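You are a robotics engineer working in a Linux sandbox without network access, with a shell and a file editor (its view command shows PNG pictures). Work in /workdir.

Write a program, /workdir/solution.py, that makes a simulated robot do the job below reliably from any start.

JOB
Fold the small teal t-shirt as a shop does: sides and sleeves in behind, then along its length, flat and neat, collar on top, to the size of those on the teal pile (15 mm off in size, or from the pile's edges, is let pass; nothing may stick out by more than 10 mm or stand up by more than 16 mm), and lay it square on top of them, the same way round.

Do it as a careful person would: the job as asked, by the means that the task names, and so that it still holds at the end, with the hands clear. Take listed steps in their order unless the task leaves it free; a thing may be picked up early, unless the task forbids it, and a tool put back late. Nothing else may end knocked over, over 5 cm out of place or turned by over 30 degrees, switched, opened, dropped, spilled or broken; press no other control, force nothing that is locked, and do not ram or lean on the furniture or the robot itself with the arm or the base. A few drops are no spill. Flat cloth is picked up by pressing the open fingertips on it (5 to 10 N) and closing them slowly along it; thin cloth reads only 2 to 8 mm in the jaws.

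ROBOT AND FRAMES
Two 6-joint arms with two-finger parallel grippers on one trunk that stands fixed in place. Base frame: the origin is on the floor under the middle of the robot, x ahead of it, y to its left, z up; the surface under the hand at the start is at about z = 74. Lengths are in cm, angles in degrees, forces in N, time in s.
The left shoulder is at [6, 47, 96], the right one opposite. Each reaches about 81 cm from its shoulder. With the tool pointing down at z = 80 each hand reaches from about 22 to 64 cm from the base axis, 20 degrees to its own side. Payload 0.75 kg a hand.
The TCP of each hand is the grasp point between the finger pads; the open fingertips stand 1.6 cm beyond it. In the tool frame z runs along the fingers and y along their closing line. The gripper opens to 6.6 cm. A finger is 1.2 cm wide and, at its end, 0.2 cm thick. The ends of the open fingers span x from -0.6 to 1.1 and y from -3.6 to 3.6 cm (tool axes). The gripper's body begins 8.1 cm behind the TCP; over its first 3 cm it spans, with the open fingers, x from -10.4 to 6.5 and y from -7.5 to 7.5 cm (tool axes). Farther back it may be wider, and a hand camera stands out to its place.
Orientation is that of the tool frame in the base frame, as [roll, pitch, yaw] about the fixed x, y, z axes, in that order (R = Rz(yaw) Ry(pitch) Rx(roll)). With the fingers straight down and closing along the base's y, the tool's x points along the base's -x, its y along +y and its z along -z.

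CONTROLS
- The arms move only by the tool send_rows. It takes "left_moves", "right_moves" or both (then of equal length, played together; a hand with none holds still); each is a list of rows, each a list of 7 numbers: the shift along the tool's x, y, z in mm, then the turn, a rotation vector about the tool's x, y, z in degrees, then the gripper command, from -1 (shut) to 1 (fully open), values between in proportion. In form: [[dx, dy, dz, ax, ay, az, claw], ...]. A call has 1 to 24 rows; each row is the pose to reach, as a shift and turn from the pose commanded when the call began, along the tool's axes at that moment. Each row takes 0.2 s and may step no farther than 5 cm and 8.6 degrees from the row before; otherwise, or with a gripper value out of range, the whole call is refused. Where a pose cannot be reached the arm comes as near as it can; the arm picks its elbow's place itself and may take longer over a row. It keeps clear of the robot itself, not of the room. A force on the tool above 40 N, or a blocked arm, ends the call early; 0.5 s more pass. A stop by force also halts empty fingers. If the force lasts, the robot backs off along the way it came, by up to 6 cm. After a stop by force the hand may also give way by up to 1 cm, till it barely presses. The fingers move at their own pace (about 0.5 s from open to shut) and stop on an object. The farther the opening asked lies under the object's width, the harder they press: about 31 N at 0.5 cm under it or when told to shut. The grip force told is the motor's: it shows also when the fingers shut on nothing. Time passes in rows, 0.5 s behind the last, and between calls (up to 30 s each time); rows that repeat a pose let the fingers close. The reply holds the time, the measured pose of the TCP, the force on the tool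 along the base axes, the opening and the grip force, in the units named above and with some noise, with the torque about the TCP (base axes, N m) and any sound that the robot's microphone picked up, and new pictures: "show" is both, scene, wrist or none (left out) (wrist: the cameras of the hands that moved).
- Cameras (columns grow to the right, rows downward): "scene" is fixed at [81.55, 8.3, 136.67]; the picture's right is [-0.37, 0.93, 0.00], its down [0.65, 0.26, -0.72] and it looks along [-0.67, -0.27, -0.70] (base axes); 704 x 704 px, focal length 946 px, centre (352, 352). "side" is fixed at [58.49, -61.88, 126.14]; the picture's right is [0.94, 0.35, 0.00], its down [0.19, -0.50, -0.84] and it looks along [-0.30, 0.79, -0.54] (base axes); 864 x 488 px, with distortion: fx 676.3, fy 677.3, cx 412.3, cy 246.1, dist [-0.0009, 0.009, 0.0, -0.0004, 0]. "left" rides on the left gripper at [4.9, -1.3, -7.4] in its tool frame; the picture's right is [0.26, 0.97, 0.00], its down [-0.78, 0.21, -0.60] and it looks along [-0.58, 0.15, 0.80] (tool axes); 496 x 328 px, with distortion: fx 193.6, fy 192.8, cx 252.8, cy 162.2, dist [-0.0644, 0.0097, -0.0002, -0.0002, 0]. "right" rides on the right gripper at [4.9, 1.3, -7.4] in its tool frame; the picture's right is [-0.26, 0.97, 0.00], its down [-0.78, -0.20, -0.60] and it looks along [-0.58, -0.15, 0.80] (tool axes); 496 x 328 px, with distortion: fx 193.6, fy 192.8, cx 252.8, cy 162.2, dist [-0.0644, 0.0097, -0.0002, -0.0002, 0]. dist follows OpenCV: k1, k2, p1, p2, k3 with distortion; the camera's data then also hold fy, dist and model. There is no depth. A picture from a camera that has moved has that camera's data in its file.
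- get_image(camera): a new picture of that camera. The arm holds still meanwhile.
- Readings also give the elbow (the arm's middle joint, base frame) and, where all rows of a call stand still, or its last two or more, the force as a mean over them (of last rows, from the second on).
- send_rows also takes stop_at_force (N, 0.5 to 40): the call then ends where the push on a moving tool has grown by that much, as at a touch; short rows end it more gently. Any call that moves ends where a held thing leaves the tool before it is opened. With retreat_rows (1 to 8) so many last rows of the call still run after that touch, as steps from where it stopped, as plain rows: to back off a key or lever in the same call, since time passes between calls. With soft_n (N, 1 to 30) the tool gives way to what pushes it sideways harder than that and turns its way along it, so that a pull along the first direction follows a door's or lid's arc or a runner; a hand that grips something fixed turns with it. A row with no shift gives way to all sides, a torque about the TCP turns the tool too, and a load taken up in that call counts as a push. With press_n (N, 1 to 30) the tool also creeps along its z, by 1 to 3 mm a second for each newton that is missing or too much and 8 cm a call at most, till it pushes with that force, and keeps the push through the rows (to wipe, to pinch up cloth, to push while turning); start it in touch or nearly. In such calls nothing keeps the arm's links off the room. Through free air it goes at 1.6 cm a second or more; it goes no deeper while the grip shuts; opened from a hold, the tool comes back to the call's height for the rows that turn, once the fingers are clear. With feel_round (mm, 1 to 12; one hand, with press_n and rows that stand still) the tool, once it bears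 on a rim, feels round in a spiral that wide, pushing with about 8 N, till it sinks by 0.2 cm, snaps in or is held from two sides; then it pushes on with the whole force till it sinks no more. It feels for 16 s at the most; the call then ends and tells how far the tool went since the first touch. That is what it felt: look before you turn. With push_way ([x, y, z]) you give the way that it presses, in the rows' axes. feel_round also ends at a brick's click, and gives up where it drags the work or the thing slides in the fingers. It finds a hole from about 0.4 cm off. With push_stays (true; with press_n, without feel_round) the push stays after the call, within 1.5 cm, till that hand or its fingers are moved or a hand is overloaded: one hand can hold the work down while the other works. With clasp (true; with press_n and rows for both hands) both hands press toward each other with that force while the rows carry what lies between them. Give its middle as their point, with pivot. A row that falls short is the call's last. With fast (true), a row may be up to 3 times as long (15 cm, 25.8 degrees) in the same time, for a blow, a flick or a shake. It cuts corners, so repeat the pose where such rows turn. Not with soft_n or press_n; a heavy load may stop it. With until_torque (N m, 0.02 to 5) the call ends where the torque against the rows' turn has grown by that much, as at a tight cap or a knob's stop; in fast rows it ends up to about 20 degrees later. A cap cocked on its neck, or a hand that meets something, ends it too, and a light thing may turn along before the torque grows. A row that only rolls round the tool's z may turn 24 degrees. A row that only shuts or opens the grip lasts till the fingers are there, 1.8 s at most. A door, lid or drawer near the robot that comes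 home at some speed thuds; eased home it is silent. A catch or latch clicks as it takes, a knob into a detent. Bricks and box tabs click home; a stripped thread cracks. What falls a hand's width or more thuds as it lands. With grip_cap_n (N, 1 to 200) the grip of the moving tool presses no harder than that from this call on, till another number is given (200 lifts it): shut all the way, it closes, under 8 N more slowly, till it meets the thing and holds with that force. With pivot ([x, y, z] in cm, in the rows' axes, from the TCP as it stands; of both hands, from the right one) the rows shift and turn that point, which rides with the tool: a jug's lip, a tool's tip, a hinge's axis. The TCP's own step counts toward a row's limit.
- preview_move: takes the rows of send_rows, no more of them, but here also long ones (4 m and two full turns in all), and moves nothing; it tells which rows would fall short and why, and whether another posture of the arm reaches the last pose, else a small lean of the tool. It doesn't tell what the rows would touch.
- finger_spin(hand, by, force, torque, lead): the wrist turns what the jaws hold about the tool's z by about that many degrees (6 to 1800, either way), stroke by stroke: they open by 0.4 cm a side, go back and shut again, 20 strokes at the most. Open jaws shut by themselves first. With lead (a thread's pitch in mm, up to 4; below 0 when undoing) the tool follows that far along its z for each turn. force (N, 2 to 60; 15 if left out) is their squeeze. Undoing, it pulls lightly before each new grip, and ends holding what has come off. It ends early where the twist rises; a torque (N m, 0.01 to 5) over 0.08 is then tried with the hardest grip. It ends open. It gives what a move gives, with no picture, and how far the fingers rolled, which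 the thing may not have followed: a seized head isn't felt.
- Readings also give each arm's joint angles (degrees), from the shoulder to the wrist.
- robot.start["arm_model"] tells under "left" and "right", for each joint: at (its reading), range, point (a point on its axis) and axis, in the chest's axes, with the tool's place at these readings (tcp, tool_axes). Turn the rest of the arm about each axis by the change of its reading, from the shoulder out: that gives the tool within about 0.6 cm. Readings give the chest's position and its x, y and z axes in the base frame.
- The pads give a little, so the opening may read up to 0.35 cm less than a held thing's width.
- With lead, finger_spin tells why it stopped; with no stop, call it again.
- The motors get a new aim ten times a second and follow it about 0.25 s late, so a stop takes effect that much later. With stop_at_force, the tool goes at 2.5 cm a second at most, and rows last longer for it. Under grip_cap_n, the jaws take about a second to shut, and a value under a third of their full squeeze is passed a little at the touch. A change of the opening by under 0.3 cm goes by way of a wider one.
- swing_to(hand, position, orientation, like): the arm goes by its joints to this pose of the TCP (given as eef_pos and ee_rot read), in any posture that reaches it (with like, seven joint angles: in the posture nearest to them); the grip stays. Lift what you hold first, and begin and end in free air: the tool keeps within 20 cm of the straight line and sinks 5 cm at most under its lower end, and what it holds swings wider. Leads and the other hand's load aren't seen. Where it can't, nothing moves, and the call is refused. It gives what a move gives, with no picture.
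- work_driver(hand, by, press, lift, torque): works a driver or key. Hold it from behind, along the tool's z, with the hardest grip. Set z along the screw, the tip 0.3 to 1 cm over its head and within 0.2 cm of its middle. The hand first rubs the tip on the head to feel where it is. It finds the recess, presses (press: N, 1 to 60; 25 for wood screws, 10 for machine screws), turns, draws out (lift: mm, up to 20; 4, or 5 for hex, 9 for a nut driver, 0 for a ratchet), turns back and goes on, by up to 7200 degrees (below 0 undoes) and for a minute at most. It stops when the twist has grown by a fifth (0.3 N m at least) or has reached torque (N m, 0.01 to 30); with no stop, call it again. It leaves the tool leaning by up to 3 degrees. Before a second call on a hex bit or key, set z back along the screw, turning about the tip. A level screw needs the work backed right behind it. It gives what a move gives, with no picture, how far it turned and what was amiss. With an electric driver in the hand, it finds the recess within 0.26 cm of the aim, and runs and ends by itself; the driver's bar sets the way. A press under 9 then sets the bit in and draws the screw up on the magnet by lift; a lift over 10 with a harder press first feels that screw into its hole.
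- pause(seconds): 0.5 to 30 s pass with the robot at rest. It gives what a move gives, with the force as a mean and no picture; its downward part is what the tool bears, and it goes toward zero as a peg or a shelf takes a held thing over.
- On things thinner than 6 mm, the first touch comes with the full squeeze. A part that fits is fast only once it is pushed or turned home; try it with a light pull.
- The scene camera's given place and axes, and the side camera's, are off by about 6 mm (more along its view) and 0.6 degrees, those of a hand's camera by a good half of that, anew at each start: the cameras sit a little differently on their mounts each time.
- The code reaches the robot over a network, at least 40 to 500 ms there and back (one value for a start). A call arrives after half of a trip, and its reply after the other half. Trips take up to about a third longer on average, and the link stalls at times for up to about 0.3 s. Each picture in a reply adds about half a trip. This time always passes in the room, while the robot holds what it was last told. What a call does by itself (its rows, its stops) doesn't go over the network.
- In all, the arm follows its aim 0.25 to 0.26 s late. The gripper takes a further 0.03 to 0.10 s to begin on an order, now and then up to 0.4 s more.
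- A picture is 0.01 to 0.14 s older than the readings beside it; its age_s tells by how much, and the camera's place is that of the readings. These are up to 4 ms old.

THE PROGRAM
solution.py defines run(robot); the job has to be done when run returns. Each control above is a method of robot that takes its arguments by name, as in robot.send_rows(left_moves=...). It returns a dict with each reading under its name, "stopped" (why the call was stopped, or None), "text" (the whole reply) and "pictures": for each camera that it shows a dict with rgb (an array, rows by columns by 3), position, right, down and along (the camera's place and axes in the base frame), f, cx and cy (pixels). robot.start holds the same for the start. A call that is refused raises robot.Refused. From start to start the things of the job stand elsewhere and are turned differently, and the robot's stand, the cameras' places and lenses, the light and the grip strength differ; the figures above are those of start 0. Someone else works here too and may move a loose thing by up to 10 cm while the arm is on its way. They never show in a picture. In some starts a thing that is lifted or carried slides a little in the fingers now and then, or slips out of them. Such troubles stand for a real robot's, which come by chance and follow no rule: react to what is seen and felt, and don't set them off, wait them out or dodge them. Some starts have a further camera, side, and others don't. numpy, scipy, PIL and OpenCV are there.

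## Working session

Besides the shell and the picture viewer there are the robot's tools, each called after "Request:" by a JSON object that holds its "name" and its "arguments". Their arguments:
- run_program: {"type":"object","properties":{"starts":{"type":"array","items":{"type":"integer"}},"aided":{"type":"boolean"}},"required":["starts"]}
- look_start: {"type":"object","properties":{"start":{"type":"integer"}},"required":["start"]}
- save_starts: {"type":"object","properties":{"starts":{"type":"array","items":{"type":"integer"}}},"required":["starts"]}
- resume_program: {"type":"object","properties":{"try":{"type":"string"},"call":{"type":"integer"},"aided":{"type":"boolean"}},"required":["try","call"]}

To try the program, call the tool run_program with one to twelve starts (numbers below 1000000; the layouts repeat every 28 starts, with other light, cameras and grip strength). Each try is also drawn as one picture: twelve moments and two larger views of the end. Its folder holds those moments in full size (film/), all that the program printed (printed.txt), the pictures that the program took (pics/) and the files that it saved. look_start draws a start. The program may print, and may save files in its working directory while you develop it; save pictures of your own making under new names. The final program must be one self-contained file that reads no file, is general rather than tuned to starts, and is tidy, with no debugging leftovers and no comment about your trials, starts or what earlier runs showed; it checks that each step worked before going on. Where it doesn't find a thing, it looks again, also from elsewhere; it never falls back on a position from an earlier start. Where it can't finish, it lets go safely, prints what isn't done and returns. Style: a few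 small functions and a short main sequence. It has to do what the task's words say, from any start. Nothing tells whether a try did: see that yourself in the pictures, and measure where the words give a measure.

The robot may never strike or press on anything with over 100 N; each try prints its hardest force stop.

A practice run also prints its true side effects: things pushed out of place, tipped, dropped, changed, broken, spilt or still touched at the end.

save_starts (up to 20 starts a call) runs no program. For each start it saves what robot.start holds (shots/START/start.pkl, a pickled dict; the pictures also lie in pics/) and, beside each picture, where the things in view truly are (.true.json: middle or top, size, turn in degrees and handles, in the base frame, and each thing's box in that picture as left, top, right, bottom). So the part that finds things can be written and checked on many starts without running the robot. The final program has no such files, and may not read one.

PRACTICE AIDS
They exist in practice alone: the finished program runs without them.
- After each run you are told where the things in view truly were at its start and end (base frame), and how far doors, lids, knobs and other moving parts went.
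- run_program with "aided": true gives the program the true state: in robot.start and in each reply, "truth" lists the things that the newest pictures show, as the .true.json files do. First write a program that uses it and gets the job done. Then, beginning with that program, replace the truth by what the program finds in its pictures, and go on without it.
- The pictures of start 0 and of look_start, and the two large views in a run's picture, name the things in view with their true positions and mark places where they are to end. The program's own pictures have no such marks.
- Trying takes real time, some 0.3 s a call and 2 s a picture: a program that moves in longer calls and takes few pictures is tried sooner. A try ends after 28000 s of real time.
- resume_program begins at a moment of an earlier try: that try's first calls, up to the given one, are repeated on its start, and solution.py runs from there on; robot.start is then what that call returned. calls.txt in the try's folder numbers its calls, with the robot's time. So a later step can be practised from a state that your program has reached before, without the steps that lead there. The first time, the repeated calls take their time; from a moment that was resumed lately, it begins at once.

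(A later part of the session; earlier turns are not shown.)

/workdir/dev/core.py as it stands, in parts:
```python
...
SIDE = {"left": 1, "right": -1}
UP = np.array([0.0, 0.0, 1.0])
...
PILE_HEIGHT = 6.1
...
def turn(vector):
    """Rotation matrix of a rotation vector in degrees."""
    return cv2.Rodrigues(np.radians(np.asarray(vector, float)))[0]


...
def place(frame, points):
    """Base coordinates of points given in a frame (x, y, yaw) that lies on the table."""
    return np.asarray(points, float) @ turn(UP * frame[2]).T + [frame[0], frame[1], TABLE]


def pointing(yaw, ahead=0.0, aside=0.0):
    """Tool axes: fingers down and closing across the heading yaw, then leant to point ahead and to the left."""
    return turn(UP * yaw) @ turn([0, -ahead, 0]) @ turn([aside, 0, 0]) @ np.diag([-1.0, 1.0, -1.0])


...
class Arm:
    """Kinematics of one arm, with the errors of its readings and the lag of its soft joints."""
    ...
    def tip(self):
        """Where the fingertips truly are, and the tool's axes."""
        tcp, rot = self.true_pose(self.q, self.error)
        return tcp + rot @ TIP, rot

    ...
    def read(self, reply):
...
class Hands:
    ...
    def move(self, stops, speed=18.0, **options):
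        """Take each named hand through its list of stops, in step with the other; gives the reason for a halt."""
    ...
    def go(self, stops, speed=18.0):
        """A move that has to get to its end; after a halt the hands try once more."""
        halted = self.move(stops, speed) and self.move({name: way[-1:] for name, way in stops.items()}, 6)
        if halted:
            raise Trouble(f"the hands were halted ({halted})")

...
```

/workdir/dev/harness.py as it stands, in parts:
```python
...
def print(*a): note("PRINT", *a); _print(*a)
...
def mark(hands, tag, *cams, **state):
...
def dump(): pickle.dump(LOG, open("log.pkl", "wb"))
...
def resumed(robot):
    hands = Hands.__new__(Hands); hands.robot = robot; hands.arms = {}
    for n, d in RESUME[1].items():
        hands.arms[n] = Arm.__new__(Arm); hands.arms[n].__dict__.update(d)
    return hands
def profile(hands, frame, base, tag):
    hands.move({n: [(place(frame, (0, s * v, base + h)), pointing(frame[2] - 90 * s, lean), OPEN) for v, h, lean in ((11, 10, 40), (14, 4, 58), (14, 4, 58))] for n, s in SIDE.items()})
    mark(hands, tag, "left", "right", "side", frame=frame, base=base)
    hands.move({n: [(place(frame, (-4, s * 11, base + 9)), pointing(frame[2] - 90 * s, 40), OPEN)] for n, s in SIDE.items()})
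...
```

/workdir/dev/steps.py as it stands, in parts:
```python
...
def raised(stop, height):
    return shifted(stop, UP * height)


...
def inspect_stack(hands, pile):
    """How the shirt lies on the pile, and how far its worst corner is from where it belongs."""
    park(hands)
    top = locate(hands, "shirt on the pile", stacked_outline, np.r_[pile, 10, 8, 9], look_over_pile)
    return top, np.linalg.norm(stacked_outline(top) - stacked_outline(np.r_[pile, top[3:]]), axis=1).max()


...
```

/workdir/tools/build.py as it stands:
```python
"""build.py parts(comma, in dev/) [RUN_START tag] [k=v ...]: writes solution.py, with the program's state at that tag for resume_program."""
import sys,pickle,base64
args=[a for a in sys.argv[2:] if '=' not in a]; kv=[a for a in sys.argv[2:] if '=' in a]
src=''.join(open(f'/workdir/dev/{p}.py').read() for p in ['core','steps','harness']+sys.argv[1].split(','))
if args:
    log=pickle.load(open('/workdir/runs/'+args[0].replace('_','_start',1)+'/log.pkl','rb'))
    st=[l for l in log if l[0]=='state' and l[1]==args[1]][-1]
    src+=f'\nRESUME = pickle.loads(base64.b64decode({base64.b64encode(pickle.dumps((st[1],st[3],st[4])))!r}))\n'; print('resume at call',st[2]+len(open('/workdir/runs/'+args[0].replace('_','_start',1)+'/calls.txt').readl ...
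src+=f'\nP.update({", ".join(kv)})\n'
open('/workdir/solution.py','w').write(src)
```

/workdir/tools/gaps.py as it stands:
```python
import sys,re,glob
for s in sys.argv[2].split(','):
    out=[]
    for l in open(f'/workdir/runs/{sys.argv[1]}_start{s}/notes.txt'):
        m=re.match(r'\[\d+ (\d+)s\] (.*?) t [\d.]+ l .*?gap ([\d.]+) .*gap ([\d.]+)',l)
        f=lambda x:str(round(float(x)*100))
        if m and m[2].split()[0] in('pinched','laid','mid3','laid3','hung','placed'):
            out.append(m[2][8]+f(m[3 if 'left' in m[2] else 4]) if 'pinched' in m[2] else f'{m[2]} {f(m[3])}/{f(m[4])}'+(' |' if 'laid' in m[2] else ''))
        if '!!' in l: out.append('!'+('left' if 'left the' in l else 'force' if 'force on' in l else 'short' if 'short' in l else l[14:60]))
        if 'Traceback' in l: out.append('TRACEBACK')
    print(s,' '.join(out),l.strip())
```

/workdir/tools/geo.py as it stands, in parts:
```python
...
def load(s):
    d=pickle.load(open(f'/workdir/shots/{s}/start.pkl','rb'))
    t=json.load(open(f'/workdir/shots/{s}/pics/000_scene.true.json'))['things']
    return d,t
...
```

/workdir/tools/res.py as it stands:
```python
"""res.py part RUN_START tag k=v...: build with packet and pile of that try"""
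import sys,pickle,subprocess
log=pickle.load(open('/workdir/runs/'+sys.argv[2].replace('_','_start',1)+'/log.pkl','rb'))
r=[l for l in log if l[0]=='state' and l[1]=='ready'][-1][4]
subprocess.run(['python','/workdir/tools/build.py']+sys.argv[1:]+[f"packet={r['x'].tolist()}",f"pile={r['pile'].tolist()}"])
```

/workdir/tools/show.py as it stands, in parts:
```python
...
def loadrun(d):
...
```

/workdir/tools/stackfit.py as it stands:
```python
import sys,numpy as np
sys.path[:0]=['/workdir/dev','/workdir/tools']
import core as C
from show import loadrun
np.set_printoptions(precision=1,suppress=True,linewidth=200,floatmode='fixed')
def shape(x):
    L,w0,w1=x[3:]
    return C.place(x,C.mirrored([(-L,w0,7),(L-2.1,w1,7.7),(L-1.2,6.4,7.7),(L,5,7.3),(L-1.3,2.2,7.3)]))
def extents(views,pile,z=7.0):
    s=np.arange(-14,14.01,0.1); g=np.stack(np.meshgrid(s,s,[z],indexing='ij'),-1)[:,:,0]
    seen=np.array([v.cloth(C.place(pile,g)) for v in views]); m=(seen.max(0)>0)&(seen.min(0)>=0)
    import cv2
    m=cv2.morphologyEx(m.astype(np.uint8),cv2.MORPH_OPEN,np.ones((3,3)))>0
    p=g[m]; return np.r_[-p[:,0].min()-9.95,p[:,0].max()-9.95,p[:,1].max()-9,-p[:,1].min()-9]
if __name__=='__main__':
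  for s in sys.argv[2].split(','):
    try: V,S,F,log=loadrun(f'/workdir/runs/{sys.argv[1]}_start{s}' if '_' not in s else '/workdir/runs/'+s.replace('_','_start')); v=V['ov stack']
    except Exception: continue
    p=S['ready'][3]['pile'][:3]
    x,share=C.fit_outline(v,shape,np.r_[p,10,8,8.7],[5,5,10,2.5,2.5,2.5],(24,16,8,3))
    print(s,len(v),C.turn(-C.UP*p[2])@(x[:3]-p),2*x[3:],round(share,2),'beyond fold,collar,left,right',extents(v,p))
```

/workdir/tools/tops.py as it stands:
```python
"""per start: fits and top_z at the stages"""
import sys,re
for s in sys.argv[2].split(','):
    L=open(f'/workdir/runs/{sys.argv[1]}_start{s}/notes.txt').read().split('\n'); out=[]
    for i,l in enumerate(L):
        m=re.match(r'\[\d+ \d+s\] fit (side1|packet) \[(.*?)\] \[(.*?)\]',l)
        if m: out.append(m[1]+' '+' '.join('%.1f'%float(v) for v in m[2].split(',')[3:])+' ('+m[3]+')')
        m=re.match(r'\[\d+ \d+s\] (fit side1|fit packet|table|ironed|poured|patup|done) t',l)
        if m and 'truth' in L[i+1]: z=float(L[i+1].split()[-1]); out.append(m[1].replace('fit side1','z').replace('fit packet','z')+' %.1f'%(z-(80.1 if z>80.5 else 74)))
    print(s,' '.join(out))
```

```bash
cd /workdir && python tools/hem.py 022 236,263,299,331 | cut -c1-150;  python tools/hem.py 034 756,759,767,761 | grep right | cut -c1-150; python tools/gaps.py 022 236,263,299,331 | cut -c1-70; grep -n "short" runs/024_start718/notes.txt | cut -c1-250 | head -3; python tools/tops.py 034 756,759,767,761,776,766,768,757,758,772,775,763 | cut -c1-120
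```

```text
   236 left inner(u,in,z) [2.22 1.9  0.73] dip 3.9 lean 34 gap 0.15 tip moved [-0.49 -0.66] far corner moved [-0.9 -1.3]
   263 left inner(u,in,z) [2.52 1.23 0.42] dip 3.1 lean 23 gap 0.18 tip moved [-0.34 -0.48] far corner moved [-1.3 -1.2]
   299 left inner(u,in,z) [3.36 1.76 0.46] dip 2.8 lean 26 gap 0.20 tip moved [-0.26 -0.51] far corner moved [-0.6 -0.9]
   331 left inner(u,in,z) [2.62 1.48 0.49] dip 2.8 lean 23 gap 0.00 tip moved [-0.28 -0.35] far corner moved [-1.  -0.9]
   331 left inner(u,in,z) [2.05 1.95 0.49] dip 2.9 lean 23 gap 0.25 tip moved [-0.47 -0.47] far corner moved [-0.7 -0.9]
   236 right inner(u,in,z) [2.89 1.76 0.05] dip 3.9 lean 20 gap 0.23 tip moved [-0.3  -0.61] far corner moved [-0.5 -0.8]
   263 right inner(u,in,z) [2.37 1.05 0.33] dip 2.7 lean 30 gap 0.18 tip moved [-0.37 -0.37] far corner moved [-0.5 -0.8]
   299 right inner(u,in,z) [3.49 0.81 0.01] dip 2.8 lean 28 gap 0.22 tip moved [-0.21 -0.34] far corner moved [-0.6 -0.7]
   331 right inner(u,in,z) [2.25 0.89 0.63] dip 3.2 lean 26 gap 0.22 tip moved [-0.1  -0.52] far corner moved [-0.4 -0.7]
   756 right inner(u,in,z) [3.19 2.06 0.06] dip 2.4 lean 20 gap 0.23 tip moved [-0.29 -0.53] far corner moved [-0.3 -0.7]
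   759 right inner(u,in,z) [2.92 1.65 0.2 ] dip 2.6 lean 22 gap 0.21 tip moved [-0.27 -0.5 ] far corner moved [-0.4 -0.7]
   767 right inner(u,in,z) [2.74 1.54 0.36] dip 3.4 lean 33 gap 0.22 tip moved [-0.19 -0.46] far corner moved [-0.3 -1.8]
   761 right inner(u,in,z) [2.93 1.6  0.09] dip 2.3 lean 27 gap 0.21 tip moved [-0.19 -0.62] far corner moved [-0.3 -0.7]
236 r23 l15 laid 11/23 | l23 r23 laid 23/23 | l27 r38 !short laid3 27/
263 r20 l18 laid 18/20 | l20 r18 laid 22/16 | l40 r24 laid3 38/22 | l7
299 r22 l20 laid 20/24 | l25 r22 laid 25/20 | l34 r32 laid3 27/29 | l1
331 r22 l0 !left l25 laid 22/25 | l22 !short r22 laid 18/18 | l43 r36 
21:[70 308s] !! None ["left hand out of reach, approached as far as the arm can: row 6 (row 6: the arm would meet the robot's body; short by 0.6 cm and 0.0 degrees)"]
22:[71 322s] !! None ["left hand out of reach, approached as far as the arm can: row 2 (row 2: the arm would meet the robot's body; short by 0.0 cm and 0.0 degrees)"]
25:[73 342s] !! None ["left hand out of reach, approached as far as the arm can: row 2 (row 2: the arm would meet the robot's body; short by 0.1 cm and 0.0 degrees)"]
756 side1 8.0 8.4 6.2 8.3 (0.95) z 2.6 patup 2.5 patup 2.5 packet 9.8 8.0 8.3 (0.85) z 3.5 poured 3.9 patup 3.9 patup 3.
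759 side1 7.6 7.9 7.0 8.9 (0.98) z 2.5 patup 2.5 patup 2.5 packet 9.8 8.1 8.0 (0.92) z 3.3 poured 4.1 patup 3.5 patup 3.
767 side1 7.4 8.9 6.8 9.3 (0.94) z 2.6 patup 2.6 patup 2.5 packet 9.7 8.2 9.4 (0.82) z 3.7 poured 3.6 patup 3.5 patup 3.
761 side1 6.6 9.1 7.6 8.9 (0.98) z 2.6 patup 2.7 patup 2.7 packet 9.8 8.1 9.1 (0.85) z 3.6 poured 4.3 patup 4.2 patup 4.
776 side1 8.0 8.3 7.6 8.7 (0.99) z 2.4 patup 2.4 patup 2.4 packet 9.6 8.2 8.6 (0.92) z 3.5 poured 3.5 patup 3.2 patup 3.
766 side1 8.1 8.6 7.9 8.9 (0.97) z 3.0 patup 2.4 patup 2.4 packet 9.6 8.6 8.7 (0.84) z 3.6 poured 3.6 patup 3.5 patup 3.
768 side1 8.2 9.1 7.7 8.7 (1.0) z 2.9 patup 2.5 patup 2.5 packet 9.8 8.8 8.5 (0.88) z 4.1 poured 3.6 patup 3.4 patup 3.3
757 side1 8.0 8.8 7.3 8.7 (0.98) z 2.5 patup 2.3 patup 2.3 packet 9.7 8.2 8.7 (0.87) z 3.4 poured 3.9 patup 3.8 patup 3.
758 side1 7.4 8.5 8.3 8.4 (0.97) z 2.5 patup 2.5 patup 2.5 packet 9.9 8.1 8.6 (0.85) z 3.4 poured 3.7 patup 3.2 patup 3.
772 side1 8.1 8.3 7.7 8.6 (0.99) z 2.4 patup 2.5 patup 2.2 packet 9.5 8.2 8.6 (0.94) z 3.6 poured 4.0 patup 4.0 patup 3.
775 side1 8.1 8.7 7.4 8.8 (0.99) z 2.3 patup 2.1 patup 2.1 packet 9.8 8.2 8.9 (0.88) z 3.3 poured 3.0 patup 2.9 patup 2.
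763 side1 8.5 8.5 6.9 9.1 (0.89) z 2.5 patup 2.4 patup 2.4 packet 9.6 8.2 9.2 (0.82) z 3.6 poured 3.3 patup 3.2 patup 3.
```

```bash
cd /workdir && NOFIT=1 python tools/show.py tmp/a.png 4 400 034 756,767,761,776,768,758,772,775 'over:fix@37,-17,80,15'
```

```text
(no output)
```

View /workdir/tmp/a.png

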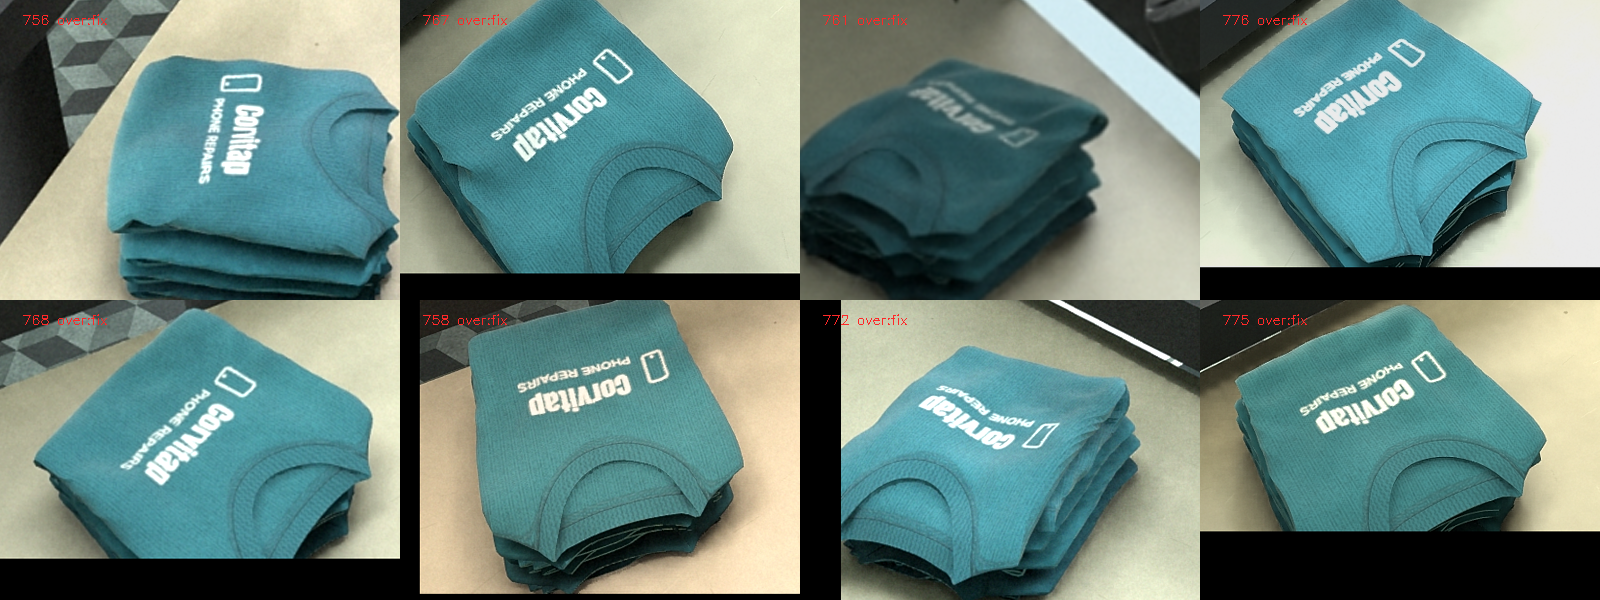

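```bash
cd /workdir && cat > tools/along.py <<'EOF'
import sys,glob,pickle,re,numpy as np
sys.path[:0]=['/workdir/dev','/workdir/tools']
import core as C
from show import loadrun
from stackfit import extents
np.set_printoptions(precision=2,suppress=True,linewidth=220,floatmode='fixed',sign=' ')
R=[];N=[]
for run in sys.argv[1:]:
  for d in sorted(glob.glob(f'/workdir/runs/{run}_start*')):
    V,S,F,log=loadrun(d)
    if 'ov stack' not in V: continue
    o={}; pile=None
    for l in log:
        if l[0]=='call' and l[3].get('truth'):
            if any('neck' in x for x in l[3]['truth']): t=[x for x in l[3]['truth'] if 'neck' in x][0]
            if any('neck' not in x for x in l[3]['truth']): tp=max([x for x in l[3]['truth'] if 'neck' not in x],key=lambda x:x['centre'][2])
        if l[0]=='state':
            if l[1]=='ready': pile=l[4]['pile']; pk=l[4]['x']; fr=np.r_[C.place(pk,(0.3-pk[3],0,0))[:2],pk[2]-180]
            if pile is not None and l[1] in('ready','pinched right','hung','placed','patted'):
                f=fr if l[1] in('ready','pinched right') else pile
                loc=lambda p:((np.array(p)-[f[0],f[1],74])@C.turn(C.UP*f[2])); A=[]
                for n in C.SIDE: a=C.Arm.__new__(C.Arm); a.__dict__.update(l[3][n]); A.append(a)
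                o[l[1]]=dict(n=loc(t['neck']),h=loc(t['own_corners'][:2]),m=loc(t['centre']),tips=loc([a.tip()[0] for a in A]),g=np.array([a.gap for a in A]),p=loc(tp['centre']))
    sh=[float(x) for x in re.findall(r'edge shift (\S+)',open(d+'/notes.txt').read())[-2:]]
    e=extents(V['ov stack'],pile[:3]); k=o['pinched right']; st=S['fit stack'][3]['x']; rel=C.turn(-C.UP*pile[2])@(st[:3]-pile[:3])
    r=dict(fold=e[0],collar=e[1],fitu=rel[0],midu=o['patted']['m'][0],necku=o['patted']['n'][0],pileu=o['patted']['p'][0],shift=np.mean(sh),shL=sh[0],shR=sh[1],plen=pk[3],gap=o['hung']['g'].mean(),tipu=k['tips'][:,0].mean(),tipz=k['tips'][:,2].mean(),mid0=o['ready']['m'][0],dmid=k['m'][0]-o['ready']['m'][0],bite=k['m'][0]-k['tips'][:,0].mean(),hang=o['hung']['m'][2]-o['hung']['tips'][:,2].mean(),endu=o['placed']['tips'][:,0].mean(),endz=o['placed']['tips'][:,2].mean(),
      neckv=o['placed']['n'][1],fitv=rel[1],fityaw=rel[2],pilev=o['patted']['p'][1],dtip=k['tips'][0,0]-k['tips'][1,0],dsh=sh[0]-sh[1],dgap=o['hung']['g']@[1,-1],hungv=o['hung']['n'][1],dzh=o['hung']['tips'][:,2]@[1,-1],n0=k['n'][1],pyaw=pile[2],du=o['placed']['tips'][:,0]@[1,-1])
    R.append(r); N.append(d)
pickle.dump((N,R),open('/workdir/tmp/along.pkl','wb'))
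K=list(R[0]); X=np.array([[r[k] for k in K] for r in R]); c=np.corrcoef(X.T)
for i,k in enumerate(K): print(k.ljust(7),np.array([X[:,i].mean(),X[:,i].std()]),'corr fold,fitu,midu | neckv,fityaw',c[i,[0,2,3]],c[i,[K.index('neckv'),K.index('fityaw')]])
EOF
python tools/along.py 021 022 023 024 034
```

```text
fold    [ 0.40  0.46] corr fold,fitu,midu | neckv,fityaw [ 1.00 -0.87 -0.66] [ 0.11  0.14]
collar  [-0.01  0.47] corr fold,fitu,midu | neckv,fityaw [-0.65  0.86  0.56] [-0.09 -0.22]
fitu    [-0.09  0.42] corr fold,fitu,midu | neckv,fityaw [-0.87  1.00  0.73] [-0.10 -0.19]
midu    [-1.04  0.61] corr fold,fitu,midu | neckv,fityaw [-0.66  0.73  1.00] [ 0.08 -0.16]
necku   [ 8.91  0.68] corr fold,fitu,midu | neckv,fityaw [-0.52  0.73  0.87] [ 0.09 -0.12]
pileu   [-0.30  0.53] corr fold,fitu,midu | neckv,fityaw [ 0.02 -0.01  0.33] [ 0.16 -0.05]
shift   [ 0.03  0.20] corr fold,fitu,midu | neckv,fityaw [ 0.04 -0.13 -0.08] [ 0.10  0.08]
shL     [-0.06  0.33] corr fold,fitu,midu | neckv,fityaw [ 0.16 -0.22 -0.19] [-0.02  0.09]
shR     [ 0.12  0.24] corr fold,fitu,midu | neckv,fityaw [-0.15  0.08  0.11] [ 0.19  0.00]
plen    [ 9.56  0.11] corr fold,fitu,midu | neckv,fityaw [-0.24  0.11  0.17] [ 0.24  0.00]
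gap     [ 0.67  0.06] corr fold,fitu,midu | neckv,fityaw [ 0.40 -0.53 -0.37] [ 0.08  0.10]
tipu    [-2.82  0.30] corr fold,fitu,midu | neckv,fityaw [ 0.15  0.11  0.06] [ 0.00  0.18]
tipz    [ 1.00  0.08] corr fold,fitu,midu | neckv,fityaw [-0.19  0.14  0.17] [-0.02  0.06]
mid0    [-8.71  0.35] corr fold,fitu,midu | neckv,fityaw [ 0.14 -0.17  0.33] [ 0.32  0.16]
dmid    [ 0.24  0.14] corr fold,fitu,midu | neckv,fityaw [ 0.35 -0.15 -0.07] [ 0.11  0.07]
bite    [-5.65  0.41] corr fold,fitu,midu | neckv,fityaw [ 0.13 -0.27  0.21] [ 0.30  0.03]
hang    [-6.70  0.40] corr fold,fitu,midu | neckv,fityaw [ 0.45 -0.60 -0.52] [ 0.17 -0.05]
endu    [-6.17  0.24] corr fold,fitu,midu | neckv,fityaw [-0.12 -0.10  0.10] [ 0.19  0.05]
endz    [ 8.08  0.23] corr fold,fitu,midu | neckv,fityaw [ 0.07 -0.07 -0.15] [ 0.41  0.36]
neckv   [ 0.19  1.05] corr fold,fitu,midu | neckv,fityaw [ 0.11 -0.10  0.08] [ 1.00  0.62]
fitv    [ 0.21  0.35] corr fold,fitu,midu | neckv,fityaw [ 0.21 -0.24 -0.04] [ 0.65  0.59]
fityaw  [ 0.38  2.21] corr fold,fitu,midu | neckv,fityaw [ 0.14 -0.19 -0.16] [ 0.62  1.00]
pilev   [ 0.14  0.54] corr fold,fitu,midu | neckv,fityaw [ 0.27 -0.23 -0.10] [ 0.02 -0.08]
dtip    [-0.52  0.37] corr fold,fitu,midu | neckv,fityaw [-0.01 -0.08 -0.00] [-0.38 -0.29]
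dsh     [-0.18  0.42] corr fold,fitu,midu | neckv,fityaw [ 0.22 -0.22 -0.21] [-0.13  0.07]
dgap    [ 0.01  0.10] corr fold,fitu,midu | neckv,fityaw [-0.03 -0.01 -0.03] [ 0.29  0.06]
hungv   [-1.20  0.72] corr fold,fitu,midu | neckv,fityaw [ 0.16 -0.08 -0.03] [ 0.67  0.42]
dzh     [-0.83  0.34] corr fold,fitu,midu | neckv,fityaw [-0.01 -0.04 -0.09] [-0.29 -0.10]
n0      [-0.26  0.41] corr fold,fitu,midu | neckv,fityaw [ 0.05 -0.04  0.15] [ 0.33  0.25]
pyaw    [  6.47  12.68] corr fold,fitu,midu | neckv,fityaw [-0.10  0.14  0.33] [ 0.24  0.13]
du      [ 0.36  0.31] corr fold,fitu,midu | neckv,fityaw [ 0.04 -0.15 -0.04] [-0.29 -0.08]
```

```bash
cd /workdir && cat > tmp/t.py <<'EOF'
import pickle,numpy as np,re,sys,json
sys.path[:0]=['/workdir/dev']
import core as C
np.set_printoptions(precision=2,suppress=True,linewidth=220,floatmode='fixed',sign=' ')
N,R=pickle.load(open('/workdir/tmp/along.pkl','rb')); X=[]
for d,r in zip(N,R):
    log=pickle.load(open(d+'/log.pkl','rb')); tp=None
    for l in log:
        if l[0]=='call' and l[3].get('truth') and any('neck' not in x for x in l[3]['truth']): tp=sorted([x for x in l[3]['truth'] if 'neck' not in x],key=lambda x:-x['centre'][2])
        if l[0]=='state' and l[1]=='ready': p=l[4]['pile']; break
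    loc=lambda q:((np.array(q)-[p[0],p[1],74])@C.turn(C.UP*p[2]))
    st=[l for l in log if l[0]=='state' and l[1]=='fit stack'][0][4]['x']
    X.append([*loc(tp[0]['centre'])[:2],tp[0]['yaw']+90-p[2],r['pileu'],r['pilev'],r['necku']-(r['fitu']+st[3]-1.3),r['necku']-r['pileu'],r['neckv']-r['pilev'],r['fityaw']-(tp[0]['yaw']+90-p[2]),p[2]])
    if '034' in d: print(d[-3:],np.array(X[-1]))
X=np.array(X); print('pile u,v,yaw before; u,v after; true-fit neck; neck-pile u,v; yaw; pyaw\n',X.mean(0),'\n',X.std(0),'\n',np.corrcoef(X.T)[[0,5]])
print(tp[0])
EOF
python tmp/t.py
```

```text
756 [-0.49  0.45  0.35 -0.49  0.45 -0.12  8.57  0.03 -1.80 18.65]
757 [ 0.16  0.22  0.08  0.16  0.22  0.53  8.21  1.55  3.39 -5.08]
758 [-0.27  0.35 -0.09 -0.25  0.25  0.13  8.66 -0.11 -0.66 -6.91]
759 [-0.42  0.18 -0.26 -0.41  0.08 -0.23  9.00  1.13  0.07 -4.74]
761 [ 0.02  0.26  0.50  0.02  0.26 -0.01  7.91  1.42  0.79 21.50]
763 [ 0.04  0.44  0.06 -0.00  0.34  0.50  9.40  0.96  1.99 21.94]
766 [-0.21  0.30 -0.15 -0.21  0.30  0.63 10.47 -0.62  1.61 22.15]
767 [-0.29  0.21  0.13 -0.19  0.22  0.27 10.16  0.05 -2.49 -6.13]
768 [-0.06  0.39  0.08 -0.06  0.39  0.09  9.23  1.32  4.25 20.92]
772 [-0.35 -0.02 -0.56 -0.38 -0.12  0.45 10.47  0.33  3.33 18.56]
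775 [-1.06 -0.29 -0.16 -0.96 -0.28 -0.78  9.32  0.25  0.28 -4.84]
776 [-0.64  0.01 -0.52 -0.64  0.01 -0.22  8.67  1.08  4.81 -4.48]
pile u,v,yaw before; u,v after; true-fit neck; neck-pile u,v; yaw; pyaw
 [-0.30  0.15 -0.04 -0.30  0.14  0.11  9.20  0.05  0.43  6.47] 
 [  0.53   0.52   2.26   0.53   0.54   0.43   0.70   1.17   3.19  12.68] 
 [[ 1.00  0.04 -0.22  1.00  0.03  0.52 -0.43  0.12  0.12  0.32]
 [ 0.52  0.12 -0.14  0.52  0.10  1.00  0.32  0.15  0.07  0.26]]
{'name': 'folded teal t-shirt', 'centre': [33.9, -16.9, 79.1], 'size': [18.0, 19.9, 2.0], 'yaw': -95.0, 'tilt': 0, 'foot_top_z': [78.1, 80.1]}
```

```bash
cd /workdir && cat > dev/r2.py <<'EOF'
def report(hands, pile, tag):
    mark(hands, tag, "left")
    loc = lambda p: np.round((np.array(p) - [pile[0], pile[1], 80.1]) @ turn(UP * pile[2]), 1).tolist()
    t = [x for x in hands.robot.truth if "neck" in x]
    if t:
        t = t[0]
        _print(tag, "neck", loc(t["neck"]), "mid", loc(t["centre"]), "cuff z", loc(t["own_corners"][2])[2], loc(t["own_corners"][3])[2], "top", round(t["top_z"] - 80.1, 1))
def pat2(hands, frame, height, along, across, opening, force, lean, rows=7):
    downward = {"press_n": force, "push_way": (-UP @ pointing(0, lean)).tolist()}
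    stops = {name: (place(frame, (along, side * across, height)), pointing(frame[2] - 90 * side, lean), opening) for name, side in SIDE.items()}
    hands.go({name: [raised(stop, 4), stop] for name, stop in stops.items()}, 12)
    hands.move({name: [(*hands[name].tip(), opening)] * rows for name in SIDE}, **downward)
    z = [round(float(hands[n].tip()[0][2]) - 80.1, 1) for n in SIDE]
    hands.go({name: [raised(stop, 4)] for name, stop in stops.items()}, 10)
    return z
def _run(robot):
    hands = resumed(robot)
    pile = np.array(P["pile"])
    report(hands, pile, "start")
    profile(hands, pile, 6, "before")
    for p in P["more"]:
        z = pat2(hands, pile, PILE_HEIGHT + 1.8, *p)
        report(hands, pile, f"{p} z {z}")
    profile(hands, pile, 6, "after")
    top, off = inspect_stack(hands, pile)
    _print("top", np.round(turn(-UP * pile[2]) @ (top[:3] - pile), 1), np.round(2 * top[3:], 1))
EOF
python tools/res.py r2 034_768 patted "more=[(-8.3,7.3,0.5,3,42),(-8.3,5,0.5,3,42),(-8.3,2,0.5,3,42),(2,7.7,2,3,42),(-3,7.6,2,3,42),(2,5,2,3,42),(2,2,4,3,42),(-4,4,2,3,42),(2,6.7,2,9,42,9),(-7.3,6,2,9,42,9)]"
```

```text
resume at call 240
```

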